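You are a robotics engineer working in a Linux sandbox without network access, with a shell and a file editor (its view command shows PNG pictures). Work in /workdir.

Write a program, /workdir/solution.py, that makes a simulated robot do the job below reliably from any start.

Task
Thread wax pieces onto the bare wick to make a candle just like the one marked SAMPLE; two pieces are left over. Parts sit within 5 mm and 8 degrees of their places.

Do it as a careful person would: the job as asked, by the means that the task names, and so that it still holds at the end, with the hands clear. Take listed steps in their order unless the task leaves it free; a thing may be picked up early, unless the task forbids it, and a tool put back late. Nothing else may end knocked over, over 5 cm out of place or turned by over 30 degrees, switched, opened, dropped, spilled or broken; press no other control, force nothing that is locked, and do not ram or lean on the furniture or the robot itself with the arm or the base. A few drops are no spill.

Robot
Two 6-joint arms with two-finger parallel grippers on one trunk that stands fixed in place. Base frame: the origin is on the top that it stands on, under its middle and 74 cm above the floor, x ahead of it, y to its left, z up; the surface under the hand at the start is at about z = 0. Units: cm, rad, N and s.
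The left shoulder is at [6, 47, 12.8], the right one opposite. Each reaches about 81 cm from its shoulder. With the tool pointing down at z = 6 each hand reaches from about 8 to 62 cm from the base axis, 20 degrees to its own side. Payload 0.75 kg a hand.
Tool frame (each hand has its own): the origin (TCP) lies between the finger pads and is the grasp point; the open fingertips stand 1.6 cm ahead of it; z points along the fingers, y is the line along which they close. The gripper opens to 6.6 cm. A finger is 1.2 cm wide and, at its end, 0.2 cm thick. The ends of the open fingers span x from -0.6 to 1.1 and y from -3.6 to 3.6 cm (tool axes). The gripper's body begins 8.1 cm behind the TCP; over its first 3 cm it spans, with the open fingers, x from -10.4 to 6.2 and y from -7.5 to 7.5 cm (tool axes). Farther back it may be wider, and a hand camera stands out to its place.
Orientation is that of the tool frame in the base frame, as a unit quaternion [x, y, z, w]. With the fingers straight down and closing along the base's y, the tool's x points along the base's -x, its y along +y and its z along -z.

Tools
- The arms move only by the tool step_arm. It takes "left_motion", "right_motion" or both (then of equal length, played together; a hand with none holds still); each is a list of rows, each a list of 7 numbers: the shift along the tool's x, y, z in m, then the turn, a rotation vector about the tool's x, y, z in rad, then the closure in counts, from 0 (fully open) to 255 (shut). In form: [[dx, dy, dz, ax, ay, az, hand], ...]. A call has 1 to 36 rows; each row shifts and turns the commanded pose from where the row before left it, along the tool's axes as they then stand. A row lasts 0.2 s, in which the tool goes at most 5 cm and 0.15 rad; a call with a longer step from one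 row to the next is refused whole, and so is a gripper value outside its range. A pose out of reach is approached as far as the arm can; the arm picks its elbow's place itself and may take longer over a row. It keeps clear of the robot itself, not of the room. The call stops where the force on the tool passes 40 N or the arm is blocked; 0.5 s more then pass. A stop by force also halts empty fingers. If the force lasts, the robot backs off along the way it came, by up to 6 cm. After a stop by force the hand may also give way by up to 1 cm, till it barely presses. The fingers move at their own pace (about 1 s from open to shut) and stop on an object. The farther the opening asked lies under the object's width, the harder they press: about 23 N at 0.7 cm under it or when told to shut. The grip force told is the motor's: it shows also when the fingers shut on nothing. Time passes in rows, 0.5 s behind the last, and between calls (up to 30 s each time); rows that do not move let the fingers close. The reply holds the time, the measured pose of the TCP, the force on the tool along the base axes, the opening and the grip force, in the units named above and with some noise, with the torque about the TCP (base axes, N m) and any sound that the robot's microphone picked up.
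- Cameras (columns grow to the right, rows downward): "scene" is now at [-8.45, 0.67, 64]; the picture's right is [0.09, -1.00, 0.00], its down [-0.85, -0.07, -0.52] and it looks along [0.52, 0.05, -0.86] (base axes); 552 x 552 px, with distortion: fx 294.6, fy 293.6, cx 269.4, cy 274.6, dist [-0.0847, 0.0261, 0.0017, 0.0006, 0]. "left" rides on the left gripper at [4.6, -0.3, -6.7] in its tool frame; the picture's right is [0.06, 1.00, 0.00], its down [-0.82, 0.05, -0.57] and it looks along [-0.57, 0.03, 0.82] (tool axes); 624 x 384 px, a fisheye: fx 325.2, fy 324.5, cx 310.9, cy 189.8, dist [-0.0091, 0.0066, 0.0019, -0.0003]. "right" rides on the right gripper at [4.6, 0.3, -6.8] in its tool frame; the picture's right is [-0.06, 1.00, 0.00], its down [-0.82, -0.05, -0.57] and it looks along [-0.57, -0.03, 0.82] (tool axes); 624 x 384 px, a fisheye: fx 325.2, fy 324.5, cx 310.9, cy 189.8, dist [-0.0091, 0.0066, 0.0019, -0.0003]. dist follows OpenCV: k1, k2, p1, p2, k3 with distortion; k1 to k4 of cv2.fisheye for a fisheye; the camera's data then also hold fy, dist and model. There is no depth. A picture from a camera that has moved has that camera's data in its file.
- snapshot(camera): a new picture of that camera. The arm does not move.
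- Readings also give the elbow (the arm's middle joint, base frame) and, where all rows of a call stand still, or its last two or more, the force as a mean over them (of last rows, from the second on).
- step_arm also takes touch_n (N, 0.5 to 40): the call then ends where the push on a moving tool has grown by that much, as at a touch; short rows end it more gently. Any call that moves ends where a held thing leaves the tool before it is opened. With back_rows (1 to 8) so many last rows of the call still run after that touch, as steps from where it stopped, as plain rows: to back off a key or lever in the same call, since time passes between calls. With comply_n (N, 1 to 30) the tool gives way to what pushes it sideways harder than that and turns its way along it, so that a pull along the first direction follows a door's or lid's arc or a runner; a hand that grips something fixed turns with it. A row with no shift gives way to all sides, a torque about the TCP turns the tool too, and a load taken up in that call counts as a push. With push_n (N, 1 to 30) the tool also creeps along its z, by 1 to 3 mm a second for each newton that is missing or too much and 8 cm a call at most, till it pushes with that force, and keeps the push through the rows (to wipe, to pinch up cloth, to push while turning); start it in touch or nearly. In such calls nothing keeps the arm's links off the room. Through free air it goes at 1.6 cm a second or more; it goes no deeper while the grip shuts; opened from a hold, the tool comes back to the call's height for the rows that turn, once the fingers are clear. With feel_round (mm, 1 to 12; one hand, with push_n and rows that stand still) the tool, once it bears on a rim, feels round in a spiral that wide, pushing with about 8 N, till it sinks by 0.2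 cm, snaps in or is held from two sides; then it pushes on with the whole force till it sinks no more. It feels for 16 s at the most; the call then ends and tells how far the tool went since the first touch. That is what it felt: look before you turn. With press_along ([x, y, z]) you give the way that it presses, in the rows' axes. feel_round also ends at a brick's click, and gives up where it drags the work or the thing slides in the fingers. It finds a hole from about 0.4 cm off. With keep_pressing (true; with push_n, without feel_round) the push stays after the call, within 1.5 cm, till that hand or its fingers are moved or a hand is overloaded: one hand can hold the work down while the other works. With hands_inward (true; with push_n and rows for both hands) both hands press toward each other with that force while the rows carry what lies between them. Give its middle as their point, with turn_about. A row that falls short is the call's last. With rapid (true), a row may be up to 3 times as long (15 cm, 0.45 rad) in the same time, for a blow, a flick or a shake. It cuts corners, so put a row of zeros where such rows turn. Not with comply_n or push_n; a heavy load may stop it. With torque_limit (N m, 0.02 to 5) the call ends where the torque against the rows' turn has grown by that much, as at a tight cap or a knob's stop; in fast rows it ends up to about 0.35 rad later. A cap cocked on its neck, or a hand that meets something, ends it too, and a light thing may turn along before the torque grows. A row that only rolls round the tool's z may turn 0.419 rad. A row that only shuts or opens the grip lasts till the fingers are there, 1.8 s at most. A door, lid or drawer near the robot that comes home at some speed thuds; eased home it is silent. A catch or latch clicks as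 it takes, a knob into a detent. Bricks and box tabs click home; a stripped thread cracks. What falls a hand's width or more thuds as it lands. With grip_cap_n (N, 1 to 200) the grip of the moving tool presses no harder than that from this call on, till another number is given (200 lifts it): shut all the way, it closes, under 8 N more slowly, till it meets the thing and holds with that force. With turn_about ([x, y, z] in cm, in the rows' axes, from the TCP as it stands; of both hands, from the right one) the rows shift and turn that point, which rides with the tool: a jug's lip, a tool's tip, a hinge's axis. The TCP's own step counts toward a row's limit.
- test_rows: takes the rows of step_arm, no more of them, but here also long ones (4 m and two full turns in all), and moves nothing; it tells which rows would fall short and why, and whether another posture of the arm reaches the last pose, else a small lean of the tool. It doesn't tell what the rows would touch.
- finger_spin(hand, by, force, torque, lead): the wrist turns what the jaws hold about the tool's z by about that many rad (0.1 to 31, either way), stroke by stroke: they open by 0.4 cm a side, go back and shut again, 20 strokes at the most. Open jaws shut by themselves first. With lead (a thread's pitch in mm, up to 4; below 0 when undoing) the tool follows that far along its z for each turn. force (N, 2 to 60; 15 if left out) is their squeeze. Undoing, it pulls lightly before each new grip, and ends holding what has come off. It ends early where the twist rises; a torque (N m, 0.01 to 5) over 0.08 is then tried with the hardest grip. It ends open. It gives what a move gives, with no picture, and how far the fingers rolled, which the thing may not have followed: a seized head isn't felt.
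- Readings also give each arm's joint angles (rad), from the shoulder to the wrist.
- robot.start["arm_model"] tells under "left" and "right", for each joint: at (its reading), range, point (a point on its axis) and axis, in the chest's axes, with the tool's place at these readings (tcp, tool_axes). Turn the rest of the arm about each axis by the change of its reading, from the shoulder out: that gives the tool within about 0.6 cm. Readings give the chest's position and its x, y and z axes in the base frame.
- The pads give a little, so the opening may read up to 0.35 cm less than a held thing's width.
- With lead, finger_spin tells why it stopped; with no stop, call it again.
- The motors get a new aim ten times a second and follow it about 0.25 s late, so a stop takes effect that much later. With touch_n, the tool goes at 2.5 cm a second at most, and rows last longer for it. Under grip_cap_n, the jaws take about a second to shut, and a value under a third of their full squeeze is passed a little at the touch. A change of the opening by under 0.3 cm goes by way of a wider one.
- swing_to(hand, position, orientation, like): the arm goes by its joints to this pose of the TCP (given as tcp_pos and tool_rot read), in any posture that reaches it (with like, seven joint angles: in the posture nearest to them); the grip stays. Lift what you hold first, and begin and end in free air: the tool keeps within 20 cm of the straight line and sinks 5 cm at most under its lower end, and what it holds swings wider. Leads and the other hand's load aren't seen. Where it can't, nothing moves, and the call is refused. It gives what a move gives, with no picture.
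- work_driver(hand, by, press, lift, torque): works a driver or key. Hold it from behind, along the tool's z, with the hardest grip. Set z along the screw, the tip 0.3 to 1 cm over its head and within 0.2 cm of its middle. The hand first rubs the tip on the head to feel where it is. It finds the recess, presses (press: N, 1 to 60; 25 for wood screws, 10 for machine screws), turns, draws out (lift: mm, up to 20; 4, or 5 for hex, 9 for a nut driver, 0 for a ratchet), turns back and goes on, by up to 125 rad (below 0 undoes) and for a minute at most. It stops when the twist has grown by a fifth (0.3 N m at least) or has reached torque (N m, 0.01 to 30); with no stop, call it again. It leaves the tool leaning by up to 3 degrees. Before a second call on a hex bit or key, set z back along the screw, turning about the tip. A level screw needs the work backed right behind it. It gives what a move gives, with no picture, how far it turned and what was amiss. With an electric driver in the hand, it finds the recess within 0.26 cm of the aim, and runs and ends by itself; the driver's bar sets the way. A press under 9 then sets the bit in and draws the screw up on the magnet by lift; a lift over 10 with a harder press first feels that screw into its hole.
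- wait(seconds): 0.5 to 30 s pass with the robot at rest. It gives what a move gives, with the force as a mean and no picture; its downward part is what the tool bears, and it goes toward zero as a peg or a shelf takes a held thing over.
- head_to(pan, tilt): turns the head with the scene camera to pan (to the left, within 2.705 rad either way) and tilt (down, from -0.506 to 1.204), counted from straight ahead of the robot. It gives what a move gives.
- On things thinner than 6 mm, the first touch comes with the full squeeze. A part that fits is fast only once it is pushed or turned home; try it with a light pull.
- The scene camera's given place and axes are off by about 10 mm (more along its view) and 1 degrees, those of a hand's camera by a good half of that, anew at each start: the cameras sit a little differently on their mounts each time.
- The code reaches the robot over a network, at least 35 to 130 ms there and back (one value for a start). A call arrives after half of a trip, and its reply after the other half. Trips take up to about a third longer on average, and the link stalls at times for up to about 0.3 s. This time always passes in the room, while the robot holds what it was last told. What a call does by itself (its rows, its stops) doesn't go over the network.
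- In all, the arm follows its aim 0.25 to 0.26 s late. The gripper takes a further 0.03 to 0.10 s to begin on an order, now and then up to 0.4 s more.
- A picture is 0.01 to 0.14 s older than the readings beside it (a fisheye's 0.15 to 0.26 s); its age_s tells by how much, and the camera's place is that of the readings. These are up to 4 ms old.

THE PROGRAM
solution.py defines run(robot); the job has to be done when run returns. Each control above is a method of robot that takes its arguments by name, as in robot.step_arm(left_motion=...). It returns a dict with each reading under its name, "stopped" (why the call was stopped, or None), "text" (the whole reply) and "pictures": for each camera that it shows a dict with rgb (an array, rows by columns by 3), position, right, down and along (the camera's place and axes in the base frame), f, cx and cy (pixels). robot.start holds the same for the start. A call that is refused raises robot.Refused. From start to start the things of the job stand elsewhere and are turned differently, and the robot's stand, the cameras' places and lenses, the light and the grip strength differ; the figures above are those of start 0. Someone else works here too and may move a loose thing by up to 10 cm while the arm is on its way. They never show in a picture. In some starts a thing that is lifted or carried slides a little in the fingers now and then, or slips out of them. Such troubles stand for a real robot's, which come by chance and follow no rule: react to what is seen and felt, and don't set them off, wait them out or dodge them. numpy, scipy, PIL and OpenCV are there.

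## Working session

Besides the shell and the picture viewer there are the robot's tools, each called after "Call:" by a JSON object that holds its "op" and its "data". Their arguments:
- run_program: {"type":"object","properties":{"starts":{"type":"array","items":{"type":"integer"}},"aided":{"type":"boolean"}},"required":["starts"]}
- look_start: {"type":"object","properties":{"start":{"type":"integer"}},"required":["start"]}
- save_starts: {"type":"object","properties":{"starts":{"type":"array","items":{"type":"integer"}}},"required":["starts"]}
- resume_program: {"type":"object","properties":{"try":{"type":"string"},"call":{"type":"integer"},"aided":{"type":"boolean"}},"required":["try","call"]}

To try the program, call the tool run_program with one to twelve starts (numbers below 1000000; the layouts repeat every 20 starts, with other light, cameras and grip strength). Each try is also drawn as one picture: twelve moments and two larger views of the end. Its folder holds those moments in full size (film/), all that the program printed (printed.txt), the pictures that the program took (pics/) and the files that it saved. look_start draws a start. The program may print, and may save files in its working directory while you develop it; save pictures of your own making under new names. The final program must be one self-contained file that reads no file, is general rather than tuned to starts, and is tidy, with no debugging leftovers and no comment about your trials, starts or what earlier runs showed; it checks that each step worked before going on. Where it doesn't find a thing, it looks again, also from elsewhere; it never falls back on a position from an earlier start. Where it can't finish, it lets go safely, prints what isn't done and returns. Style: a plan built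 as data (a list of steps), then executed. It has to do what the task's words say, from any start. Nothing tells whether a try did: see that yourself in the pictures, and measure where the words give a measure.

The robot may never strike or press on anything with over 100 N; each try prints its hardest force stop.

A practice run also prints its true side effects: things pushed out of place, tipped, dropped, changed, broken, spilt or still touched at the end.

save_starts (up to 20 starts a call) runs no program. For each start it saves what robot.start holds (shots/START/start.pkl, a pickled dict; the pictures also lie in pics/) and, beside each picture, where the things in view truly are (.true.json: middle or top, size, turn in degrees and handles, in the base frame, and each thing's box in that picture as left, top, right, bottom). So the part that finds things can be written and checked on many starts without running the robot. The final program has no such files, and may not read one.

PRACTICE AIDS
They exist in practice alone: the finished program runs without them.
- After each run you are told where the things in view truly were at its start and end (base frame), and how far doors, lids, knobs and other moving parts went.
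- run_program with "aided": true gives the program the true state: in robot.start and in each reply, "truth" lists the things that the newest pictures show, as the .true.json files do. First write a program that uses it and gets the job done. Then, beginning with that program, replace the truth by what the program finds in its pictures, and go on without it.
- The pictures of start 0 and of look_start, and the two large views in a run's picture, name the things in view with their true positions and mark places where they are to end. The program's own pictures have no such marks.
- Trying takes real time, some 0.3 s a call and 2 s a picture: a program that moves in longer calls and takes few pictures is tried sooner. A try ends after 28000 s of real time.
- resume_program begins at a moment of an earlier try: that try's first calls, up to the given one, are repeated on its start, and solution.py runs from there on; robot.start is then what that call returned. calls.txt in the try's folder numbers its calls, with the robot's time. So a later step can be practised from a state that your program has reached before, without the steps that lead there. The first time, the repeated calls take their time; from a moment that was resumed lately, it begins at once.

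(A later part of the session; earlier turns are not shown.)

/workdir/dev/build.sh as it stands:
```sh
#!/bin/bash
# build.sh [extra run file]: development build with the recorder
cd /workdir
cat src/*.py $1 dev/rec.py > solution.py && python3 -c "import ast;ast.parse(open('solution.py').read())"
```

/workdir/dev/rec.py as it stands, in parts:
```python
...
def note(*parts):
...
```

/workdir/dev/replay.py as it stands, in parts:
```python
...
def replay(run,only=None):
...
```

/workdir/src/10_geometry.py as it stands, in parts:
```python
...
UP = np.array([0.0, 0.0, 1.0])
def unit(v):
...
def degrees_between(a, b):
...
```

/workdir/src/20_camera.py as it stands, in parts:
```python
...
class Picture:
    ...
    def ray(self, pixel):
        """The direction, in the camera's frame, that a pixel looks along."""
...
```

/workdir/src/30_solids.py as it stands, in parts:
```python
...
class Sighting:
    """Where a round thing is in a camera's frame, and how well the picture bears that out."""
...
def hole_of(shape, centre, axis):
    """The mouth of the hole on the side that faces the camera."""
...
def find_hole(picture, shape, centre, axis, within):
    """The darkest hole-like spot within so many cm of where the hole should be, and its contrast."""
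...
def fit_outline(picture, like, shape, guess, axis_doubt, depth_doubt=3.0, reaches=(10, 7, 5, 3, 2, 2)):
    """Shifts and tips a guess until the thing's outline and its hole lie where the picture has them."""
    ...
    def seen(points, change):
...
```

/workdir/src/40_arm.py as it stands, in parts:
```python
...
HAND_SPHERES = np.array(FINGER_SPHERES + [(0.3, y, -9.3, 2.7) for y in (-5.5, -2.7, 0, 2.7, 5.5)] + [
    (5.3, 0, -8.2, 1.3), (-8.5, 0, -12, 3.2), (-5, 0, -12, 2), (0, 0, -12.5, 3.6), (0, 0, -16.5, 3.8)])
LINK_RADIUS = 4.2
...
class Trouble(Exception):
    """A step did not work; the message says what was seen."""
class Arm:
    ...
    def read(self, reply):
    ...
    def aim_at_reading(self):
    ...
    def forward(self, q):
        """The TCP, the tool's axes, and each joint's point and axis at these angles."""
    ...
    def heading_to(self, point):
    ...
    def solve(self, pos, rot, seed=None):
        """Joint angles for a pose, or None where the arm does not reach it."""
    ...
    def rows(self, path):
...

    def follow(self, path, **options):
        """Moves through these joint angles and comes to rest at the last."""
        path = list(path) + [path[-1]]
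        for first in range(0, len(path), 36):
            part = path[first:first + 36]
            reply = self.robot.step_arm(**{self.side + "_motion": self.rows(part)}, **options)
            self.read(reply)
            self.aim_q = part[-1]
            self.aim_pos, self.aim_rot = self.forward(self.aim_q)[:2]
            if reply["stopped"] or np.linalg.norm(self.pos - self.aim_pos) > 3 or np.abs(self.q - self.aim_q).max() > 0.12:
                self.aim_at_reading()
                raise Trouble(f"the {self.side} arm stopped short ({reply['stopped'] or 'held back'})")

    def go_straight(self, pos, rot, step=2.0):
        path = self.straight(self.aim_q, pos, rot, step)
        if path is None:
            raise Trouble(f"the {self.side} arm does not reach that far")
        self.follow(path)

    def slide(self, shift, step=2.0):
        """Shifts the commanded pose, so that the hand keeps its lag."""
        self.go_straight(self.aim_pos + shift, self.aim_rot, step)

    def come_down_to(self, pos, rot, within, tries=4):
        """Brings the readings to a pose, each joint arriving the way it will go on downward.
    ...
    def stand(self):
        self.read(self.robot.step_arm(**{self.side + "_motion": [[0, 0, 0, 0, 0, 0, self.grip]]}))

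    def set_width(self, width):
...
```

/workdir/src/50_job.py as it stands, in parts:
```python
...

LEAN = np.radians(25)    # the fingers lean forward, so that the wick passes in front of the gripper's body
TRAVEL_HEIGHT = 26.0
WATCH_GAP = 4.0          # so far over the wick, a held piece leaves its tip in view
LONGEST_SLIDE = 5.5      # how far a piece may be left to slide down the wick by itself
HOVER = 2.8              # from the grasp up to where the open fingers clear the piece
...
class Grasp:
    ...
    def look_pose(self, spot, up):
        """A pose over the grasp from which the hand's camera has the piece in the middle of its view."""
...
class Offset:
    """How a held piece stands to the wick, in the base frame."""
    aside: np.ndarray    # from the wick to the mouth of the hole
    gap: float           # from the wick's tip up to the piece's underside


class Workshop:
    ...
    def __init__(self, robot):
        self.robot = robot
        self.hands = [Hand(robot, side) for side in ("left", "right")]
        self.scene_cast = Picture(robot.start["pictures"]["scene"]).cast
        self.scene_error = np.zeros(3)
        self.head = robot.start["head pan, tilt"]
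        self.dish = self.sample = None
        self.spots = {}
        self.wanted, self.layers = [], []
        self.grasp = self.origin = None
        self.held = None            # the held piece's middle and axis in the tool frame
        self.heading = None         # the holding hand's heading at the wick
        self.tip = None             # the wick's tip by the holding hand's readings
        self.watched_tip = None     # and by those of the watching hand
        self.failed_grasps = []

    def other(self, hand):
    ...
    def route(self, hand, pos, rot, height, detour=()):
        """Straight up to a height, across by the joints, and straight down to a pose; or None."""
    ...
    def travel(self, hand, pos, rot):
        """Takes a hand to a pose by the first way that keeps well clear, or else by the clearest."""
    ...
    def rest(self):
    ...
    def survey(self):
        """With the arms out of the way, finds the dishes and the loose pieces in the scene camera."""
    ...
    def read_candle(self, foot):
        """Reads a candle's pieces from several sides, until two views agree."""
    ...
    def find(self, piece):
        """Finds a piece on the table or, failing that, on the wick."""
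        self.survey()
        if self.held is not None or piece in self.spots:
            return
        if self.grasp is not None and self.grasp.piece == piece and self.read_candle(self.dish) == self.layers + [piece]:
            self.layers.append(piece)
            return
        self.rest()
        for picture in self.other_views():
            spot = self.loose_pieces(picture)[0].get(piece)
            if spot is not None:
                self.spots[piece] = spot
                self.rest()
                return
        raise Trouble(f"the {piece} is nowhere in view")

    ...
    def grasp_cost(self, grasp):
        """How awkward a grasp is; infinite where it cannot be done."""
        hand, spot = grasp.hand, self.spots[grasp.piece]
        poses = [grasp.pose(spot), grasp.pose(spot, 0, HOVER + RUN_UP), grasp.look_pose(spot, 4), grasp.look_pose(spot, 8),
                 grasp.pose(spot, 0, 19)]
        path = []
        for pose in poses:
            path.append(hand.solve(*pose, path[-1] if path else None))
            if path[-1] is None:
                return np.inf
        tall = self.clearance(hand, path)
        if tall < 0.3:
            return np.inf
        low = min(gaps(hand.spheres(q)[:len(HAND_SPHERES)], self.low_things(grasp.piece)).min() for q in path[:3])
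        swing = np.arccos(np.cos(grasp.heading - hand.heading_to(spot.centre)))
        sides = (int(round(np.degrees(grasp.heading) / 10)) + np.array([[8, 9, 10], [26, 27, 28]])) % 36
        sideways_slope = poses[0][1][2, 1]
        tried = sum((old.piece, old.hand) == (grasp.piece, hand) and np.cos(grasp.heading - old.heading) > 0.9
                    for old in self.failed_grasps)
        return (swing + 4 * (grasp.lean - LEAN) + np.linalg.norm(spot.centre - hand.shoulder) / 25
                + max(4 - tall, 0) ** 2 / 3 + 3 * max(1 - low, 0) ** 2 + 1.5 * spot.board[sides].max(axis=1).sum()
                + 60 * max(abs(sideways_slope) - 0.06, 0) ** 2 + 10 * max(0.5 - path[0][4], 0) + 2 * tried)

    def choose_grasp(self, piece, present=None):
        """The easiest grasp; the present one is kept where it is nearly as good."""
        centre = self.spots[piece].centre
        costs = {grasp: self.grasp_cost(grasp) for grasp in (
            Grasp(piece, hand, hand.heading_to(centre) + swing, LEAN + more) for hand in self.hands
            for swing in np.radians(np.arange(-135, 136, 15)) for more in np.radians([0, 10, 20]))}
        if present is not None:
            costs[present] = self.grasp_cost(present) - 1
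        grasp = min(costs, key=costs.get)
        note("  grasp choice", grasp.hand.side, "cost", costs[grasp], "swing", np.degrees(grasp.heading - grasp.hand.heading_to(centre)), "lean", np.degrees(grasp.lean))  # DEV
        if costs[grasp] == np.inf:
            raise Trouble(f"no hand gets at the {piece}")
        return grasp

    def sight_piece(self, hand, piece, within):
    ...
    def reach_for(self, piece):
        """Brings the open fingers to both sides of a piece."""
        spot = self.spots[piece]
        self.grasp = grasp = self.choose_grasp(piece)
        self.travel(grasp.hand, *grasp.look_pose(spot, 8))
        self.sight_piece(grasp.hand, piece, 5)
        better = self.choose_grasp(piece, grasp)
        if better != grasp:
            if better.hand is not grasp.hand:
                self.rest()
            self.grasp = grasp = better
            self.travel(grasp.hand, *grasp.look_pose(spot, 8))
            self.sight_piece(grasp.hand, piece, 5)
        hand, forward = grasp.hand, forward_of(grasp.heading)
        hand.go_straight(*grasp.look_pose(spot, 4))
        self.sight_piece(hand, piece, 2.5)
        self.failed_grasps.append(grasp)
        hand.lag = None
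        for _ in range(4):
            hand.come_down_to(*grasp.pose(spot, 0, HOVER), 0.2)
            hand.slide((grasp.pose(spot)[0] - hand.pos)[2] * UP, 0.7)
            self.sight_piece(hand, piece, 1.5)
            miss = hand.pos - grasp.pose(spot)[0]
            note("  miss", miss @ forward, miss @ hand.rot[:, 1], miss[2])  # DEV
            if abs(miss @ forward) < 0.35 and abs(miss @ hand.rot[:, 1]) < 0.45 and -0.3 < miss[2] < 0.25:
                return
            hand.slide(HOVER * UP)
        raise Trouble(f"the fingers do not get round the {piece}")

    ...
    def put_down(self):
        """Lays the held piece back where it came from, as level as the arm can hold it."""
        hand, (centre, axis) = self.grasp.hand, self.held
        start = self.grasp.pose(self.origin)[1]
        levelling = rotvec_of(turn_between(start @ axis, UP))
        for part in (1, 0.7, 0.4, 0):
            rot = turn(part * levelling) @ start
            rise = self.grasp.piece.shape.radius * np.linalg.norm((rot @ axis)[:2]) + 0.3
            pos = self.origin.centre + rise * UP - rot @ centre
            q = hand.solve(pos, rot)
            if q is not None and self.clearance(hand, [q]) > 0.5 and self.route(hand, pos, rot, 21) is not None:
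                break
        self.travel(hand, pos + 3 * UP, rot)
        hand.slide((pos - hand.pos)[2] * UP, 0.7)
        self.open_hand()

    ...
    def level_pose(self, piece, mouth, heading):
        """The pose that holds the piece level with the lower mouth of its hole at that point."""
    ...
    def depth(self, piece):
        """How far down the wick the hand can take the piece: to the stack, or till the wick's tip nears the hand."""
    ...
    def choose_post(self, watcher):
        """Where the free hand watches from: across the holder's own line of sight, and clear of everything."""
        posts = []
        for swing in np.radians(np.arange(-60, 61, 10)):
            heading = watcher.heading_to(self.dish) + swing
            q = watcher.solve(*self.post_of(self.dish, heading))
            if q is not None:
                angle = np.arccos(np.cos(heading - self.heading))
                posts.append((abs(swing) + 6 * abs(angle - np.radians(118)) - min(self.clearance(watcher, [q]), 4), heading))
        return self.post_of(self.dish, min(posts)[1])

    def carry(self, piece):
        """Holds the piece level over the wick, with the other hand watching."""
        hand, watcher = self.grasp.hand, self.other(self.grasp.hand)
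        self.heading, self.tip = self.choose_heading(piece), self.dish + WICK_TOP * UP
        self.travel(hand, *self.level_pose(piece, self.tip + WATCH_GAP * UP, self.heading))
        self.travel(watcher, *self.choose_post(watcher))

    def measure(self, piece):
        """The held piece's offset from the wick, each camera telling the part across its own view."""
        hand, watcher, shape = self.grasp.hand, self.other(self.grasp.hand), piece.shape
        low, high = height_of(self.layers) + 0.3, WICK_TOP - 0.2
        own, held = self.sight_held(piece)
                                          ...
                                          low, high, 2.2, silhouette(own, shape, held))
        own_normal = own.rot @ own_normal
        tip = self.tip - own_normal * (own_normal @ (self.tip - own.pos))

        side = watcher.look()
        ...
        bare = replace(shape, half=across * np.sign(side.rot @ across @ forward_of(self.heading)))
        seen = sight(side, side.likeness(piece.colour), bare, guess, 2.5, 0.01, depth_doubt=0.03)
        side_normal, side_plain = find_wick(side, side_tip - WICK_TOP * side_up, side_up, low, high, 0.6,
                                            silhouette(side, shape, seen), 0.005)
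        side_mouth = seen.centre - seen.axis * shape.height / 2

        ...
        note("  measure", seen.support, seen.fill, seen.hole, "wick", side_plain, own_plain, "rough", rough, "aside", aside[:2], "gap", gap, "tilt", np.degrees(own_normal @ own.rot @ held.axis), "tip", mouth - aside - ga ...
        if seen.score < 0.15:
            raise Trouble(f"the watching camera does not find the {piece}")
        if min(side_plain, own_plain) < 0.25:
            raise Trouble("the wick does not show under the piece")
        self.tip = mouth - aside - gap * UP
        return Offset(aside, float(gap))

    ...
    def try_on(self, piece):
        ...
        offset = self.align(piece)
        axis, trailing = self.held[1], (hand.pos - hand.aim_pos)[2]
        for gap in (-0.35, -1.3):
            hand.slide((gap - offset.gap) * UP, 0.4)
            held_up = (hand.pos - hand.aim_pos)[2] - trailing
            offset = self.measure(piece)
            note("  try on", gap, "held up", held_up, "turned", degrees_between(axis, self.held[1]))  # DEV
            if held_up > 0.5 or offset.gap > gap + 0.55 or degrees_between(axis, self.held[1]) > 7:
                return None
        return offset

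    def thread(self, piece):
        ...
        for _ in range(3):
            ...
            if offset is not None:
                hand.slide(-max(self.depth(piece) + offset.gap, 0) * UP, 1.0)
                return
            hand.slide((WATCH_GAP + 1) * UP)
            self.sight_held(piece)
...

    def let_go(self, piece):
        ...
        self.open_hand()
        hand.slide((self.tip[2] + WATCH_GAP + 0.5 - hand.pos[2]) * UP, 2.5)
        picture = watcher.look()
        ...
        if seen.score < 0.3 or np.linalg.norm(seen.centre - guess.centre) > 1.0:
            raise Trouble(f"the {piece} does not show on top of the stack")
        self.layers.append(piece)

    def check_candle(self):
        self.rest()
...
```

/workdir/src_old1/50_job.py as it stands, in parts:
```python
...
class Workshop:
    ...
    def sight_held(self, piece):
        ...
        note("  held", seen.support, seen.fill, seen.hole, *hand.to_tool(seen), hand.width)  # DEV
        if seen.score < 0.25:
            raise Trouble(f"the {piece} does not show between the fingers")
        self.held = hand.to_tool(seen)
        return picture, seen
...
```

```bash
cd /workdir/dev; cat > t22.py <<'E'
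import replay,lib,sys,re,numpy as np
old=lib.sight;rec=[]
def spy(P,like,shape,guess,*a,**k):
    r=old(P,like,shape,guess,*a,**k)
    if shape.half is not None:
        spot,con=lib.find_hole(P,shape,r.centre,r.axis,0.3);row=[con]
        for D,A in ((0.03,.01),(0.3,.01),(3,.01),(0.03,0.1)):
            f=lib.fit_outline(P,like,lib.replace(shape,holed=False),lib.Sighting(lib.unit(r.centre)*np.linalg.norm(guess.centre),guess.axis),A,D,(3,2,2))
            m=lib.hole_of(shape,f.centre,f.axis);row+=[(m-P.ray(spot)*np.linalg.norm(m))@shape.half]
            if D==3: sc=np.linalg.norm(f.centre)/np.linalg.norm(guess.centre)
        rec.append(row+[sc])
    return r
lib.sight=spy
for run in sys.argv[1:]:
    R={}
    for c,piece,o,new,w in replay.replay(run):
        if rec[-1][0]>0.22: R.setdefault(piece.colour,[]).append(rec[-1])
    for k,v in R.items(): print(run,k,len(v),np.mean(v,0),np.std(v,0))
E
(python3 t22.py 009_start2 009_start0 > ../v/a.txt & python3 t22.py 009_start4 009_start5 > ../v/b.txt; wait); cat ../v/a.txt ../v/b.txt
```

```text
009_start2 blue 4 [0.47 0.06 0.1  0.13 0.07 1.02] [0.14 0.06 0.05 0.05 0.05 0.01]
009_start2 white 4 [ 0.28 -0.06 -0.01  0.07 -0.06  1.06] [0.04 0.03 0.04 0.04 0.04 0.  ]
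009_start2 pink 3 [ 0.39 -0.14 -0.09 -0.06 -0.11  1.02] [0.03 0.01 0.01 0.01 0.01 0.  ]
009_start2 yellow 5 [ 0.58 -0.03  0.    0.11 -0.04  1.06] [0.06 0.02 0.02 0.02 0.02 0.  ]
009_start2 green 4 [ 0.32 -0.18 -0.14 -0.11 -0.18  1.02] [0.02 0.03 0.03 0.03 0.03 0.  ]
009_start2 purple 4 [ 0.54 -0.01  0.03  0.09 -0.02  1.04] [0.04 0.01 0.01 0.02 0.02 0.01]
009_start2 orange 18 [ 0.56 -0.01  0.    0.02 -0.02  1.01] [0.15 0.05 0.05 0.05 0.05 0.02]
009_start2 red 7 [ 0.24 -0.15 -0.12 -0.08 -0.14  1.03] [0.01 0.05 0.05 0.05 0.05 0.01]
009_start0 blue 3 [ 0.49 -0.09 -0.03  0.01 -0.08  1.04] [0.08 0.07 0.07 0.06 0.06 0.  ]
009_start0 white 4 [0.48 0.01 0.06 0.19 0.   1.06] [0.11 0.04 0.05 0.03 0.05 0.  ]
009_start0 pink 6 [ 0.44 -0.14 -0.08 -0.   -0.13  1.04] [0.1  0.03 0.02 0.02 0.02 0.  ]
009_start4 blue 3 [ 0.3  -0.1  -0.06 -0.   -0.09  1.03] [0.02 0.03 0.04 0.04 0.03 0.  ]
009_start4 white 5 [ 0.39 -0.06 -0.02  0.05 -0.04  1.03] [0.03 0.01 0.01 0.01 0.01 0.  ]
009_start4 pink 8 [ 0.41 -0.08 -0.04  0.02 -0.08  1.03] [0.09 0.05 0.05 0.05 0.05 0.01]
009_start4 yellow 9 [ 0.31 -0.15 -0.13  0.   -0.16  1.07] [0.06 0.02 0.02 0.03 0.02 0.01]
009_start5 blue 5 [ 0.4  -0.17 -0.11  0.   -0.14  1.06] [0.08 0.09 0.09 0.11 0.09 0.01]
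009_start5 white 2 [ 0.25 -0.18 -0.16 -0.01 -0.21  1.07] [0.   0.04 0.04 0.02 0.01 0.  ]
009_start5 pink 4 [ 0.6  -0.09 -0.02  0.02 -0.08  1.03] [0.11 0.01 0.01 0.02 0.01 0.01]
009_start5 yellow 7 [ 0.49 -0.04 -0.01  0.   -0.09  1.04] [0.15 0.06 0.04 0.13 0.06 0.03]
009_start5 green 6 [ 0.57 -0.09 -0.06  0.09 -0.1   1.07] [0.04 0.02 0.02 0.02 0.02 0.  ]
```

```bash
cd /workdir; grep -h -B9 -A12 "held up 0.66" runs/009_start*/notes.txt | cut -c1-170;  grep -h -B5 "held up 0.42" runs/009_start*/notes.txt | cut -c1-170
```

```text
 109   come down 1 [-0.06 -0.07 -0.04] lag [ -3. -18.   8.  -6.  -7.  -2.] [-1 -1  1 -1 -1 -1]
 110   come down 2 [-0.07  0.02  0.11] lag [ -4. -16.   8.  -6.  -8.  -0.] [-1 -1  1 -1 -1 -1]
 111   held 0.80 0.94 1.00 [0.75 0.01 1.1 ] [-0.45  0.   -0.89] 5.30
 112   measure 0.61 0.67 1.00 wick 0.58 0.70 rough [0.01 0.02 0.62] aside [0.04 0.03] gap 0.60 tilt -0.16 tip [32.57  1.33 17.53]
 114   held 0.89 0.94 1.00 [0.74 0.   1.13] [-0.45  0.   -0.9 ] 5.30
 115   measure 0.65 0.68 1.00 wick 0.58 0.75 rough [ 0.17  0.15 -0.22] aside [0.14 0.09] gap -0.17 tilt -0.26 tip [32.57  1.38 17.5 ]
 115   try on -0.35 held up 0.15 turned 0.30
 117   held 0.85 0.94 1.00 [0.74 0.   1.12] [-0.45 -0.   -0.9 ] 5.30
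 118   measure 0.62 0.68 1.00 wick 0.58 0.73 rough [ 0.15  0.08 -0.79] aside [0.14 0.07] gap -0.78 tilt -0.26 tip [32.57  1.37 17.48]
 118   try on -1.30 held up 0.66 turned 0.34
 120   held 0.76 0.93 1.00 [ 0.75 -0.    1.09] [-0.45  0.   -0.89] 5.30
 120   heading 5 depth 12.40 fall 0.30
 121   dish 0.84 0.97 [33.06 -0.21  0.69] [-0.02  0.01  1.  ] wick 0.69
 122   held 0.76 0.93 1.00 [ 0.75 -0.    1.08] [-0.45 -0.   -0.89] 5.30
 123   measure 0.61 0.66 0.72 wick 0.51 0.71 rough [0.08 0.4  3.18] aside [0.07 0.26] gap 3.25 tilt -0.43 tip [32.5   1.35 17.53]
 124   come down 0 [ 0.28  0.14 -0.29] lag [-3.  6. 10. -1. -7. -2.] [-1  1  1 -1 -1 -1]
 125   come down 0 [-0.08  0.03 -0.06] lag [-5.  8.  5.  0. -4. -2.] [-1  1  1 -1 -1 -1]
 126   come down 1 [ 0.04 -0.06 -0.15] lag [-4.  5.  6. -1. -3. -4.] [-1  1  1 -1 -1 -1]
 127   come down 2 [-0.09  0.08 -0.16] lag [-4.  5.  4. -3. -5. -1.] [-1  1  1 -1 -1 -1]
 128   held 0.64 0.94 1.00 [ 0.75 -0.01  1.07] [-0.46  0.   -0.89] 5.30
 129   measure 0.66 0.66 1.00 wick 0.55 0.70 rough [-0.03 -0.    0.43] aside [-0.05 -0.05] gap 0.47 tilt 0.23 tip [32.53  1.4  17.54]
 131   held 0.67 0.94 1.00 [ 0.74 -0.    1.1 ] [-0.45 -0.   -0.89] 5.30
  76   held 0.97 0.99 1.00 [ 0.7  -0.    1.04] [-0.42 -0.01 -0.91] 4.23
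  77   measure 0.48 0.67 0.95 wick 0.45 0.77 rough [-0.08  0.06 -0.29] aside [-0.06  0.09] gap -0.28 tilt 0.58 tip [32.58  0.64 17.4 ]
  77   try on -0.35 held up 0.04 turned 0.05
  79   held 0.99 0.99 1.00 [ 0.7  -0.    1.04] [-0.43 -0.01 -0.91] 4.23
  80   measure 0.52 0.72 1.00 wick 0.41 0.79 rough [-0.08  0.04 -0.95] aside [0.02 0.  ] gap -1.02 tilt -0.05 tip [32.56  0.74 17.54]
  80   try on -1.30 held up 0.42 turned 0.09
```

```bash
cd /workdir; python3 - <<'E'
def edit(p,*pairs):
    s=open(p).read()
    for a,b in pairs:
        assert s.count(a)==1,(p,a,s.count(a))
        s=s.replace(a,b)
    open(p,'w').write(s)
edit('src/40_arm.py',
('''    (5.3, 0, -8.2, 1.3), (-8.5''','''    (5.3, 0, -8.2, 1.3), (-2.6, 0, -8.6, 0.9), (-8.5'''),
('''    def follow(self, path, **options):
        """Moves through these joint angles and comes to rest at the last."""
        path = list(path) + [path[-1]]
        for first in range(0, len(path), 36):
            part = path[first:first + 36]
            reply = self.robot.step_arm(**{self.side + "_motion": self.rows(part)}, **options)
            self.read(reply)
            self.aim_q = part[-1]
            self.aim_pos, self.aim_rot = self.forward(self.aim_q)[:2]
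            if reply["stopped"] or np.linalg.norm(self.pos - self.aim_pos) > 3 or np.abs(self.q - self.aim_q).max() > 0.12:
                self.aim_at_reading()
                raise Trouble(f"the {self.side} arm stopped short ({reply['stopped'] or 'held back'})")

    def go_straight(self, pos, rot, step=2.0):
''','''    def would_reach(self, path):
        return "fall short" not in self.robot.test_rows(**{self.side + "_motion": self.rows(path)})["text"]

    def send(self, path, **options):
        """One call through these joint angles; gives why it fell short, or None."""
        reply = self.robot.step_arm(**{self.side + "_motion": self.rows(path)}, **options)
        self.read(reply)
        self.aim_q = path[-1]
        self.aim_pos, self.aim_rot = self.forward(self.aim_q)[:2]
        reason = reply["stopped"] or ("out of reach" if "out of reach" in reply["text"] else None)
        if reason is None and (np.linalg.norm(self.pos - self.aim_pos) > 3 or np.abs(self.q - self.aim_q).max() > 0.15):
            reason = "held back"
        if reason:
            self.aim_at_reading()
        return reason

    def follow(self, path, **options):
        """Moves through these joint angles and comes to rest at the last."""
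        path = list(path) + [path[-1]]
        for first in range(0, len(path), 36):
            reason = self.send(path[first:first + 36], **options)
            if reason:
                raise Trouble(f"the {self.side} arm fell short ({reason})")

    def go_straight(self, pos, rot, step=2.0, **options):
'''),
('''does not reach that far")
        self.follow(path)

    def slide(self, shift, step=2.0):''','''does not reach that far")
        self.follow(path, **options)

    def slide(self, shift, step=2.0, **options):'''),
('''self.aim_rot, step)

    def come''','''self.aim_rot, step, **options)

    def come'''),
('''        self.read(self.robot.step_arm(**{self.side + "_motion": [[0, 0, 0, 0, 0, 0, self.grip]]}))
''','''        self.send([self.aim_q])
'''))
edit('src/50_job.py',
('LEAN = np.radians(25) ','LEAN = np.radians(28) '),
('WATCH_GAP = 4.0 ','WATCH_GAP = 3.0 '),
('LONGEST_SLIDE = 5.5 ','LONGEST_SLIDE = 6.0 '),
('''up to the piece's underside
''','''up to the piece's underside
    sure: bool           # whether both cameras saw the wick
'''),
('''        self.failed_grasps = []
''','''        self.over_wick = False      # whether the piece was last known over the wick
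        self.tried_grasps = []
'''),
('for old in self.failed_grasps','for old in self.tried_grasps'),
('self.failed_grasps.append','self.tried_grasps.append'),
('''        self.survey()
        if self.held is not None or piece in self.spots:
            return
        if self.grasp is not None and self.grasp.piece == piece and self.read_candle(self.dish) == self.layers + [piece]:
            self.layers.append(piece)
            return
        self.rest()
        for''','''        if self.held is None and self.over_wick:
            self.over_wick = False
            if self.read_candle(self.dish) == self.layers + [piece]:
                self.layers.append(piece)
                return
        self.survey()
        if self.held is not None or piece in self.spots:
            return
        for'''),
('Finds a piece on the table or, failing that, on the wick.','Finds a piece on the table, unless it has fallen onto the wick.'),
('''grasp.look_pose(spot, 8),
                 grasp.pose(spot, 0, 19)]''','''grasp.look_pose(spot, 8),
                 grasp.pose(spot, 0, 21 - spot.centre[2])]'''),
('''        grasp = min(costs, key=costs.get)
        note("  grasp choice", grasp.hand.side, "cost", costs[grasp], "swing", np.degrees(grasp.heading - grasp.hand.heading_to(centre)), "lean", np.degrees(grasp.lean))  # DEV
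        if costs[grasp] == np.inf:
            raise Trouble(f"no hand gets at the {piece}")
        return grasp
''','''        for grasp in sorted(costs, key=costs.get)[:30]:
            note("  grasp choice", grasp.hand.side, "cost", costs[grasp], "swing", np.degrees(grasp.heading - grasp.hand.heading_to(centre)), "lean", np.degrees(grasp.lean))  # DEV
            if costs[grasp] < np.inf and self.robot_allows(grasp):
                return grasp
        raise Trouble(f"no hand gets at the {piece}")
'''),
('''    def choose_grasp(self''','''    def robot_allows(self, grasp):
        """Whether the robot, which keeps clear of itself, would go all the way to a grasp and a little beyond."""
        hand, spot = grasp.hand, self.spots[grasp.piece]
        path = self.route(hand, *grasp.look_pose(spot, 8), 21)
        if path is None:
            return False
        path = path[-1::-3][::-1]
        for pose in (grasp.look_pose(spot, 4), grasp.pose(spot, 0, HOVER), grasp.pose(spot, 0, -0.8)):
            path.append(hand.solve(*pose, path[-1]))
            if path[-1] is None:
                return False
        return hand.would_reach(path)

    def choose_grasp(self'''),
('np.radians([0, 10, 20]))}','np.radians([0, 9, 18]))}'),
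('''        self.travel(hand, pos + 3 * UP, rot)
''','''        self.travel(hand, pos + 3 * UP, rot)
        self.over_wick = False
'''),
('np.radians(118)','np.radians(130)'),
('''        self.travel(watcher, *self.choose_post(watcher))
''','''        self.over_wick = True
        self.travel(watcher, *self.choose_post(watcher))
'''),
('''        own_normal = own.rot @ own_normal
''','''        own_normal = own.rot @ own_normal if own_plain > 0.35 else unit(np.cross(hand.up, self.tip - own.pos))
'''),
('bare, guess, 2.5, 0.01, depth_doubt=0.03)','bare, guess, 2.5, 0.01, depth_doubt=1.0)'),
('''        side_mouth = seen''','''        if side_plain < 0.25:
            side_normal = unit(np.cross(side_up, side_tip))
        side_mouth = seen'''),
('''        if seen.score < 0.15:
            raise Trouble(f"the watching camera does not find the {piece}")
        if min(side_plain, own_plain) < 0.25:
            raise Trouble("the wick does not show under the piece")
''','''        if seen.score < 0.25:
            raise Trouble(f"the watching camera does not find the {piece}")
'''),
('return Offset(aside, float(gap))','return Offset(aside, float(gap), own_plain > 0.35 and side_plain > 0.25)'),
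('''        hand.lag = None
        for attempt in range(9):
            offset = self.measure(piece)
            level = degrees_between(hand.rot @ self.held[1], hand.up) < 4
            if attempt and level and np.linalg.norm(offset.aside) < 0.13 + 0.01 * attempt and offset.gap < 1.0:
                return offset
            pos, rot = self.level_pose(piece, self.tip + 0.6 * UP, self.heading)
            if not attempt:
                hand.come_down_to(pos + 1.2 * UP, rot, 0, 1)
            hand.come_down_to(pos, rot, 0.1, 3)
''','''        hand.lag, found = None, False
        for attempt in range(9):
            offset = self.measure(piece)
            found = found or offset.sure
            if attempt == 2 and not found:
                raise Trouble("the wick does not show under the piece")
            level = degrees_between(hand.rot @ self.held[1], hand.up) < 4
            if attempt and found and level and np.linalg.norm(offset.aside) < 0.13 + 0.01 * attempt and offset.gap < 1.0:
                return offset
            pos, rot = self.level_pose(piece, self.tip + 0.6 * UP, self.heading)
            if not (attempt and found):
                hand.come_down_to(pos + 1.3 * UP, rot, 0, 1)
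            if found:
                hand.come_down_to(pos, rot, 0.1, 3)
'''),
('''        axis, trailing = self.held[1], (hand.pos - hand.aim_pos)[2]
        for gap in (-0.35, -1.3):
            hand.slide((gap - offset.gap) * UP, 0.4)
            held_up = (hand.pos - hand.aim_pos)[2] - trailing
            offset = self.measure(piece)
            note("  try on", gap, "held up", held_up, "turned", degrees_between(axis, self.held[1]))  # DEV
            if held_up > 0.5 or offset.gap > gap + 0.55 or degrees_between(axis, self.held[1]) > 7:
                return None
        return offset
''','''        axis = self.held[1]
        for aim, least in ((-0.35, 0.5), (-1.2, -0.45), (-1.3, -0.8)):
            hand.slide((aim - offset.gap) * UP, 0.4)
            offset = self.measure(piece)
            note("  try on", aim, "gap", offset.gap, "turned", degrees_between(axis, self.held[1]))  # DEV
            if offset.gap > least or np.linalg.norm(offset.aside) > 0.5 or degrees_between(axis, self.held[1]) > 7:
                return None
            if offset.gap < -0.8:
                return offset
        return None

    def lower(self, piece, gap):
        """Takes a threaded piece down the wick; a touch ends that early."""
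        hand = self.grasp.hand
        height = hand.pos[2]
        try:
            hand.slide(-max(self.depth(piece) + gap, 0) * UP, 1.0, touch_n=12)
        except Trouble as trouble:
            note("  lowering ended", trouble)  # DEV
            if hand.pos[2] > height:
                raise
'''),
('''                hand.slide(-max(self.depth(piece) + offset.gap, 0) * UP, 1.0)
                return
''','''                return self.lower(piece, offset.gap)
'''),
('hand.slide((WATCH_GAP + 1) * UP)','hand.slide((WATCH_GAP + 1.5) * UP)'),
('self.tip[2] + WATCH_GAP + 0.5 - hand.pos[2]','self.tip[2] + WATCH_GAP + 1.5 - hand.pos[2]'),
('''top of the stack")
        self.layers.append(piece)
''','''top of the stack")
        self.layers.append(piece)
        self.over_wick = False
'''))
E
sed -i 's/        except Trouble as trouble:\n            note("  lowering/XX/' src/50_job.py
dev/build.sh; cat > dev/summ.py <<'E'
import sys,glob,re
for d in sorted(glob.glob('/workdir/runs/%s_start*'%sys.argv[1]),key=lambda d:int(d.split('start')[1])):
    try: T=open(d+'/notes.txt').read().split('\n')
    except Exception: print(d,'no notes');continue
    piece='';per={};order=[]
    for l in T:
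        if '== ' in l:
            piece=' '.join(l.split()[3:]);per.setdefault(piece,dict(g=0,m=0,t=0,c=0))
        for k,w in (('g',' miss '),('m',' measure '),('t','try on -0.35'),('c','grasp choice')):
            if w in l: per[piece][k]+=1
    print(d.split('/')[-1],' '.join('%s:%d/%d/%d'%(p[:3],v['g'],v['m'],v['t']) for p,v in per.items() if p!='None'))
    for l in T:
        if 'TROUBLE' in l or 'Error' in l or 'lowering ended' in l: print('    ',l[:150])
E
```

```text
(no output)
```

Call:
{"op": "run_program", "data": {"starts": [1,3,5,6,8,9,10,11], "aided": true}}

```text
start 1: the program ran to its end; ended at 610 s after 364 calls; force stops 0; side effects: none; picture: runs/011_start1/film.png
truly, at the start (base frame, cm): wick dish middle [27.5, -7.7, 8.9], turned -2.0 degrees; blue wax disc middle [27.5, -23.7, 1.7], turned 66.0 degrees; white wax bead middle [8.0, -4.3, 1.1], turned 2.0 degrees; pink wax disc middle [39.5, 10.1, 0.8], turned 177.0 degrees; yellow wax bead middle [3.0, -18.0, 1.1], turned 78.0 degrees; green wax disc middle [23.7, 36.6, 0.8], turned 163.0 degrees; purple wax bead middle [15.1, -20.3, 2.0], turned 154.0 degrees; orange wax disc middle [40.3, -36.0, 0.8], turned 55.0 degrees; red wax cone middle [18.2, 21.5, 2.0], turned -165.0 degrees; white wax disc middle [28.5, 9.6, 1.7], turned -87.0 degrees; sample candle middle [43.0, -13.4, 8.9], turned -118.0 degrees; wax board middle [21.8, 15.7, 0.5], turned -87.0 degrees; colour board middle [21.5, -26.0, 0.5], turned -90.0 degrees; green wax bead middle [15.1, -32.4, 2.0], turned -90.0 degrees
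truly, at the end (base frame, cm): wick dish middle [27.5, -7.6, 8.9], turned -2.0 degrees; blue wax disc middle [27.7, -7.6, 2.5], turned 17.0 degrees; white wax bead middle [27.7, -7.6, 4.4], turned -109.0 degrees; pink wax disc middle [27.7, -7.6, 6.2], turned 171.0 degrees; yellow wax bead middle [27.7, -7.6, 8.1], turned 89.0 degrees; green wax disc middle [27.6, -7.7, 9.9], turned 51.0 degrees; purple wax bead middle [27.6, -7.7, 11.8], turned -174.0 degrees; orange wax disc middle [27.7, -7.6, 13.6], turned 52.0 degrees; red wax cone middle [27.5, -7.6, 15.5], turned -126.0 degrees; green wax bead middle [15.1, -32.4, 2.0], turned -90.0 degrees; colour board middle [21.5, -26.0, 0.5], turned -90.0 degrees; sample candle middle [43.0, -13.4, 8.9], turned -118.0 degrees; wax board middle [21.8, 15.7, 0.5], turned -87.0 degrees; white wax disc middle [28.6, 9.6, 1.7], turned -87.0 degrees
reach_for: the orange small disc is not where it was
The candle matches the sample.

start 3: the program ran to its end; ended at 668 s after 391 calls; force stops 0; side effects: none; picture: runs/011_start3/film.png
truly, at the start (base frame, cm): wick dish middle [31.1, -6.1, 8.9], turned 57.0 degrees; blue wax disc middle [9.7, -24.8, 0.8], turned 54.0 degrees; white wax bead middle [44.0, -2.3, 1.1], turned -120.0 degrees; pink wax disc middle [48.0, 18.5, 0.8], turned 122.0 degrees; yellow wax bead middle [17.9, -7.7, 1.1], turned -97.0 degrees; green wax disc middle [5.6, 21.2, 0.8], turned 39.0 degrees; purple wax bead middle [28.3, -19.2, 2.0], turned 154.0 degrees; orange wax disc middle [9.2, 1.5, 0.8], turned 79.0 degrees; red wax cone middle [5.2, 30.0, 1.1], turned 180.0 degrees; white wax disc middle [32.4, 8.9, 1.7], turned -91.0 degrees; wax board middle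 [26.1, 15.4, 0.5], turned -91.0 degrees; colour board middle [25.6, -26.6, 0.5], turned -94.0 degrees; sample candle middle [49.8, -21.0, 8.9], turned -106.0 degrees; green wax bead middle [18.7, -32.6, 2.0], turned -94.0 degrees
truly, at the end (base frame, cm): wick dish middle [31.1, -6.1, 8.9], turned 57.0 degrees; blue wax disc middle [31.2, -6.1, 2.5], turned 93.0 degrees; white wax bead middle [31.2, -6.1, 4.4], turned -132.0 degrees; pink wax disc middle [31.2, -6.1, 6.2], turned 106.0 degrees; yellow wax bead middle [31.2, -6.2, 8.1], turned -82.0 degrees; green wax disc middle [31.1, -6.2, 9.9], turned 108.0 degrees; purple wax bead middle [31.1, -6.0, 11.8], turned -153.0 degrees; orange wax disc middle [31.1, -6.1, 13.6], turned 159.0 degrees; red wax cone middle [31.2, -6.2, 15.5], turned -30.0 degrees; green wax bead middle [18.7, -32.6, 2.0], turned -94.0 degrees; colour board middle [25.5, -26.6, 0.5], turned -94.0 degrees; sample candle middle [49.8, -21.0, 8.9], turned -106.0 degrees; wax board middle [26.1, 15.4, 0.5], turned -91.0 degrees; white wax disc middle [32.4, 8.9, 1.7], turned -91.0 degrees
The candle matches the sample.

start 5: the program ran to its end; ended at 193 s after 186 calls; force stops 0; side effects: none; picture: runs/011_start5/film.png
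truly, at the start (base frame, cm): wick dish middle [24.1, 5.0, 8.9], turned -87.0 degrees; blue wax disc middle [37.9, 3.9, 0.8], turned -63.0 degrees; white wax bead middle [25.5, 17.2, 2.0], turned -90.0 degrees; pink wax disc middle [26.0, 42.7, 0.8], turned -46.0 degrees; yellow wax bead middle [15.2, -11.8, 1.6], turned -53.0 degrees; green wax disc middle [17.6, 24.3, 1.7], turned -29.0 degrees; purple wax bead middle [42.8, -24.6, 1.1], turned 74.0 degrees; orange wax disc middle [22.0, -34.7, 0.8], turned -38.0 degrees; red wax cone middle [42.7, 18.1, 1.1], turned -2.0 degrees; white wax disc middle [32.9, 19.6, 1.7], turned -90.0 degrees; colour board middle [26.5, -16.0, 0.5], turned -90.0 degrees; wax board middle [26.5, 26.0, 0.5], turned -90.0 degrees; green wax bead middle [20.1, -22.4, 2.0], turned -90.0 degrees; sample candle middle [51.0, -0.2, 8.9], turned -66.0 degrees
truly, at the end (base frame, cm): wick dish middle [24.2, 4.9, 8.9], turned -87.0 degrees; blue wax disc middle [24.2, 4.9, 2.6], turned -52.0 degrees; white wax bead middle [24.3, 4.8, 4.4], turned -164.0 degrees; pink wax disc middle [17.0, 44.1, 0.8], turned -42.0 degrees; yellow wax bead middle [15.2, -11.8, 1.6], turned -53.0 degrees; green wax disc middle [17.6, 24.3, 1.7], turned -29.0 degrees; purple wax bead middle [42.8, -24.6, 1.1], turned 74.0 degrees; orange wax disc middle [22.0, -34.7, 0.8], turned -38.0 degrees; red wax cone middle [42.7, 18.1, 1.1], turned -2.0 degrees; wax board middle [26.5, 26.0, 0.5], turned -90.0 degrees; green wax bead middle [20.1, -22.4, 2.0], turned -90.0 degrees; white wax disc middle [32.9, 19.6, 1.7], turned -90.0 degrees; colour board middle [26.5, -16.0, 0.5], turned -90.0 degrees
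reach_for: the pink disc is not where it was
reach_for: no hand gets at the pink disc
reach_for: no hand gets at the pink disc
reach_for: no hand gets at the pink disc
reach_for: no hand gets at the pink disc
reach_for: no hand gets at the pink disc
reach_for: no hand gets at the pink disc
reach_for: no hand gets at the pink disc
Not done: still to be threaded are the pink disc, the yellow bead, the green disc, the purple bead, the orange small disc, the red cone.

start 6: the program ran to its end; ended at 576 s after 353 calls; force stops 0; side effects: none; picture: runs/011_start6/film.png
truly, at the start (base frame, cm): wick dish middle [23.2, 0.0, 8.9], turned -119.0 degrees; blue wax disc middle [36.4, 8.4, 0.8], turned -75.0 degrees; white wax bead middle [9.1, 4.8, 1.1], turned 150.0 degrees; pink wax disc middle [29.9, 30.1, 1.7], turned -38.0 degrees; yellow wax bead middle [26.2, -36.9, 1.1], turned -174.0 degrees; green wax disc middle [3.8, 25.8, 0.8], turned -131.0 degrees; purple wax bead middle [30.6, -26.9, 2.0], turned -175.0 degrees; orange wax disc middle [6.9, -14.4, 0.8], turned 166.0 degrees; red wax cone middle [12.2, -2.8, 1.1], turned 2.0 degrees; sample candle middle [44.1, -18.6, 8.9], turned -90.0 degrees; green wax bead middle [15.1, -27.4, 2.0], turned -90.0 degrees; colour board middle [21.5, -21.0, 0.5], turned -90.0 degrees; wax board middle [21.5, 21.0, 0.5], turned -90.0 degrees; white wax disc middle [27.9, 14.6, 1.7], turned -90.0 degrees
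truly, at the end (base frame, cm): wick dish middle [23.2, 0.0, 8.9], turned -119.0 degrees; blue wax disc middle [23.2, 0.1, 2.5], turned -62.0 degrees; white wax bead middle [23.3, 0.1, 4.4], turned -164.0 degrees; pink wax disc middle [23.3, 0.1, 6.2], turned -130.0 degrees; yellow wax bead middle [23.2, 0.1, 8.1], turned 162.0 degrees; green wax disc middle [23.3, 0.1, 9.9], turned -27.0 degrees; purple wax bead middle [23.2, 0.1, 11.8], turned 168.0 degrees; orange wax disc middle [23.2, 0.1, 13.6], turned -168.0 degrees; red wax cone middle [23.2, 0.1, 15.5], turned -2.0 degrees; green wax bead middle [15.1, -27.4, 2.0], turned -90.0 degrees; sample candle middle [44.1, -18.6, 8.9], turned -90.0 degrees; colour board middle [21.5, -21.0, 0.5], turned -90.0 degrees; wax board middle [21.5, 21.1, 0.5], turned -90.0 degrees; white wax disc middle [27.9, 14.7, 1.7], turned -90.0 degrees
find_wick_dish: no upright wick shows on the dish
The candle matches the sample.

start 8: the program ran to its end; ended at 373 s after 175 calls; force stops 0; side effects: none; picture: runs/011_start8/film.png
truly, at the start (base frame, cm): wick dish middle [28.7, 4.5, 8.9], turned -5.0 degrees; blue wax disc middle [18.2, 16.5, 1.7], turned 54.0 degrees; white wax bead middle [4.8, 28.3, 1.1], turned 147.0 degrees; pink wax disc middle [14.7, 29.3, 1.3], turned -174.0 degrees; yellow wax bead middle [31.9, -5.2, 1.7], turned -8.0 degrees; green wax disc middle [29.3, 41.6, 0.8], turned -177.0 degrees; purple wax bead middle [26.5, -26.6, 2.0], turned 178.0 degrees; orange wax disc middle [16.7, 5.3, 0.8], turned -91.0 degrees; red wax cone middle [42.4, 12.3, 1.1], turned 140.0 degrees; white wax disc middle [32.9, 19.6, 1.7], turned -90.0 degrees; wax board middle [26.5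, 26.0, 0.5], turned -90.0 degrees; colour board middle [24.2, -16.9, 0.5], turned -84.0 degrees; sample candle middle [49.9, -0.2, 8.9], turned -86.0 degrees; green wax bead middle [18.5, -23.9, 2.0], turned -84.0 degrees
truly, at the end (base frame, cm): wick dish middle [29.0, 4.4, 8.9], turned -6.0 degrees; blue wax disc middle [29.1, 4.4, 2.6], turned 120.0 degrees; white wax bead middle [29.0, 4.2, 4.4], turned -94.0 degrees; pink wax disc middle [14.7, 29.3, 1.3], turned -174.0 degrees; yellow wax bead middle [31.9, -5.2, 1.7], turned -8.0 degrees; green wax disc middle [29.3, 41.6, 0.8], turned -177.0 degrees; purple wax bead middle [26.5, -26.6, 2.0], turned 178.0 degrees; orange wax disc middle [16.7, 5.3, 0.8], turned -91.0 degrees; red wax cone middle [42.4, 12.3, 1.1], turned 140.0 degrees; wax board middle [26.5, 26.0, 0.5], turned -90.0 degrees; green wax bead middle [18.5, -23.9, 2.0], turned -84.0 degrees; white wax disc middle [32.9, 19.6, 1.7], turned -90.0 degrees; colour board middle [24.2, -16.9, 0.5], turned -84.0 degrees
thread: the watching camera does not find the blue disc
thread: the left arm fell short (held back)
let_go: the left arm fell short (held back)
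reach_for: the white bead is not where it was
reach_for: the white bead is not where it was
reach_for: the white bead is not where it was
reach_for: the white bead is not where it was
reach_for: the white bead is not where it was
reach_for: the white bead is not where it was
Not done: still to be threaded are the white bead, the pink disc, the yellow bead, the green disc, the purple bead, the orange small disc, the red cone.

start 9: the program ran to its end; ended at 620 s after 362 calls; force stops 0; side effects: none; picture: runs/011_start9/film.png
truly, at the start (base frame, cm): wick dish middle [29.8, -1.4, 8.9], turned -112.0 degrees; blue wax disc middle [28.4, 14.3, 1.7], turned 173.0 degrees; white wax bead middle [15.2, 28.9, 1.1], turned 102.0 degrees; pink wax disc middle [48.3, 15.8, 0.8], turned 65.0 degrees; yellow wax bead middle [35.7, -24.6, 2.0], turned 147.0 degrees; green wax disc middle [7.4, 20.5, 0.8], turned -147.0 degrees; purple wax bead middle [27.0, -36.9, 1.1], turned 51.0 degrees; orange wax disc middle [42.8, -20.8, 1.3], turned 2.0 degrees; red wax cone middle [15.3, 0.6, 1.1], turned 105.0 degrees; white wax disc middle [37.9, 14.6, 1.7], turned -90.0 degrees; wax board middle [31.5, 21.0, 0.5], turned -90.0 degrees; green wax bead middle [25.1, -27.4, 2.0], turned -90.0 degrees; colour board middle [31.5, -21.0, 0.5], turned -90.0 degrees; sample candle middle [56.0, -15.0, 8.9], turned -96.0 degrees
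truly, at the end (base frame, cm): wick dish middle [29.8, -1.4, 8.9], turned -112.0 degrees; blue wax disc middle [29.8, -1.4, 2.5], turned 123.0 degrees; white wax bead middle [29.8, -1.3, 4.4], turned 171.0 degrees; pink wax disc middle [29.8, -1.3, 6.2], turned 36.0 degrees; yellow wax bead middle [30.0, -1.3, 8.1], turned -150.0 degrees; green wax disc middle [29.9, -1.4, 9.9], turned -77.0 degrees; purple wax bead middle [29.8, -1.4, 11.8], turned 164.0 degrees; orange wax disc middle [29.9, -1.4, 13.6], turned 29.0 degrees; red wax cone middle [29.9, -1.4, 15.5], turned 147.0 degrees; green wax bead middle [25.1, -27.4, 2.0], turned -90.0 degrees; colour board middle [31.5, -21.0, 0.5], turned -90.0 degrees; wax board middle [31.5, 20.9, 0.5], turned -90.0 degrees; white wax disc middle [37.9, 14.5, 1.7], turned -90.0 degrees; sample candle middle [56.0, -15.0, 8.9], turned -96.0 degrees
reach_for: the orange small disc is not where it was
The candle matches the sample.

start 10: the program ran to its end; ended at 657 s after 377 calls; force stops 0; side effects: none; picture: runs/011_start10/film.png
truly, at the start (base frame, cm): wick dish middle [17.9, -2.6, 8.9], turned -166.0 degrees; blue wax disc middle [31.5, -5.5, 0.8], turned -10.0 degrees; white wax bead middle [35.1, 23.9, 2.0], turned 55.0 degrees; pink wax disc middle [9.8, 18.4, 0.8], turned -33.0 degrees; yellow wax bead middle [38.1, -15.9, 1.7], turned 34.0 degrees; green wax disc middle [23.1, 35.0, 0.8], turned 152.0 degrees; purple wax bead middle [10.5, -22.8, 1.1], turned 156.0 degrees; orange wax disc middle [31.2, -42.8, 0.8], turned -78.0 degrees; red wax cone middle [40.5, -3.6, 1.1], turned -154.0 degrees; white wax disc middle [34.8, 9.8, 1.7], turned -93.0 degrees; wax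 board middle [28.7, 16.5, 0.5], turned -93.0 degrees; sample candle middle [50.2, -18.9, 8.9], turned -105.0 degrees; colour board middle [27.2, -24.9, 0.5], turned -90.0 degrees; green wax bead middle [20.7, -31.3, 2.0], turned -90.0 degrees
truly, at the end (base frame, cm): wick dish middle [17.9, -2.6, 8.9], turned -166.0 degrees; blue wax disc middle [17.9, -2.6, 2.5], turned -27.0 degrees; white wax bead middle [18.1, -2.7, 4.4], turned 60.0 degrees; pink wax disc middle [18.1, -2.7, 6.2], turned -69.0 degrees; yellow wax bead middle [18.1, -2.6, 8.1], turned 37.0 degrees; green wax disc middle [18.1, -2.6, 9.9], turned -158.0 degrees; purple wax bead middle [18.1, -2.6, 11.8], turned -163.0 degrees; orange wax disc middle [18.1, -2.6, 13.6], turned -63.0 degrees; red wax cone middle [18.1, -2.6, 15.5], turned -133.0 degrees; green wax bead middle [20.7, -31.4, 2.0], turned -90.0 degrees; colour board middle [27.1, -25.0, 0.5], turned -90.0 degrees; sample candle middle [50.2, -18.9, 8.9], turned -105.0 degrees; wax board middle [28.7, 16.5, 0.5], turned -93.0 degrees; white wax disc middle [34.8, 9.8, 1.7], turned -93.0 degrees
reach_for: the yellow bead is not where it was
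reach_for: the yellow bead is not where it was
reach_for: the orange small disc is not where it was
The candle matches the sample.

start 11: the program ran to its end; ended at 557 s after 318 calls; force stops 0; side effects: none; picture: runs/011_start11/film.png
truly, at the start (base frame, cm): wick dish middle [27.1, 4.0, 8.9], turned -9.0 degrees; blue wax disc middle [13.6, 5.8, 0.8], turned -5.0 degrees; white wax bead middle [40.9, 18.2, 1.1], turned -94.0 degrees; pink wax disc middle [29.5, 33.3, 1.7], turned -36.0 degrees; yellow wax bead middle [29.9, -26.9, 1.7], turned 47.0 degrees; green wax disc middle [18.1, 34.1, 1.7], turned -56.0 degrees; purple wax bead middle [18.7, -15.4, 2.0], turned -30.0 degrees; orange wax disc middle [7.4, -11.5, 0.8], turned 11.0 degrees; red wax cone middle [10.9, 17.6, 1.1], turned 153.0 degrees; colour board middle [26.5, -16.0, 0.5], turned -90.0 degrees; green wax bead middle [20.1, -22.4, 2.0], turned -90.0 degrees; white wax disc middle [33.1, 17.8, 1.7], turned -90.0 degrees; sample candle middle [50.1, -5.0, 8.9], turned -98.0 degrees; wax board middle [26.7, 24.2, 0.5], turned -90.0 degrees
truly, at the end (base frame, cm): wick dish middle [27.1, 4.0, 8.9], turned -9.0 degrees; blue wax disc middle [27.2, 3.9, 2.5], turned 20.0 degrees; white wax bead middle [27.2, 3.9, 4.4], turned -168.0 degrees; pink wax disc middle [27.2, 3.9, 6.2], turned -25.0 degrees; yellow wax bead middle [27.2, 3.9, 8.1], turned 35.0 degrees; green wax disc middle [27.2, 3.9, 9.9], turned 54.0 degrees; purple wax bead middle [27.2, 4.0, 11.8], turned -60.0 degrees; orange wax disc middle [27.2, 4.0, 13.6], turned -54.0 degrees; red wax cone middle [27.2, 4.0, 15.5], turned -144.0 degrees; wax board middle [26.7, 24.2, 0.5], turned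 -90.0 degrees; green wax bead middle [20.1, -22.4, 2.0], turned -90.0 degrees; white wax disc middle [33.1, 17.8, 1.7], turned -90.0 degrees; colour board middle [26.5, -16.0, 0.5], turned -90.0 degrees
thread: no upright wick shows on the dish
The candle matches the sample.
```

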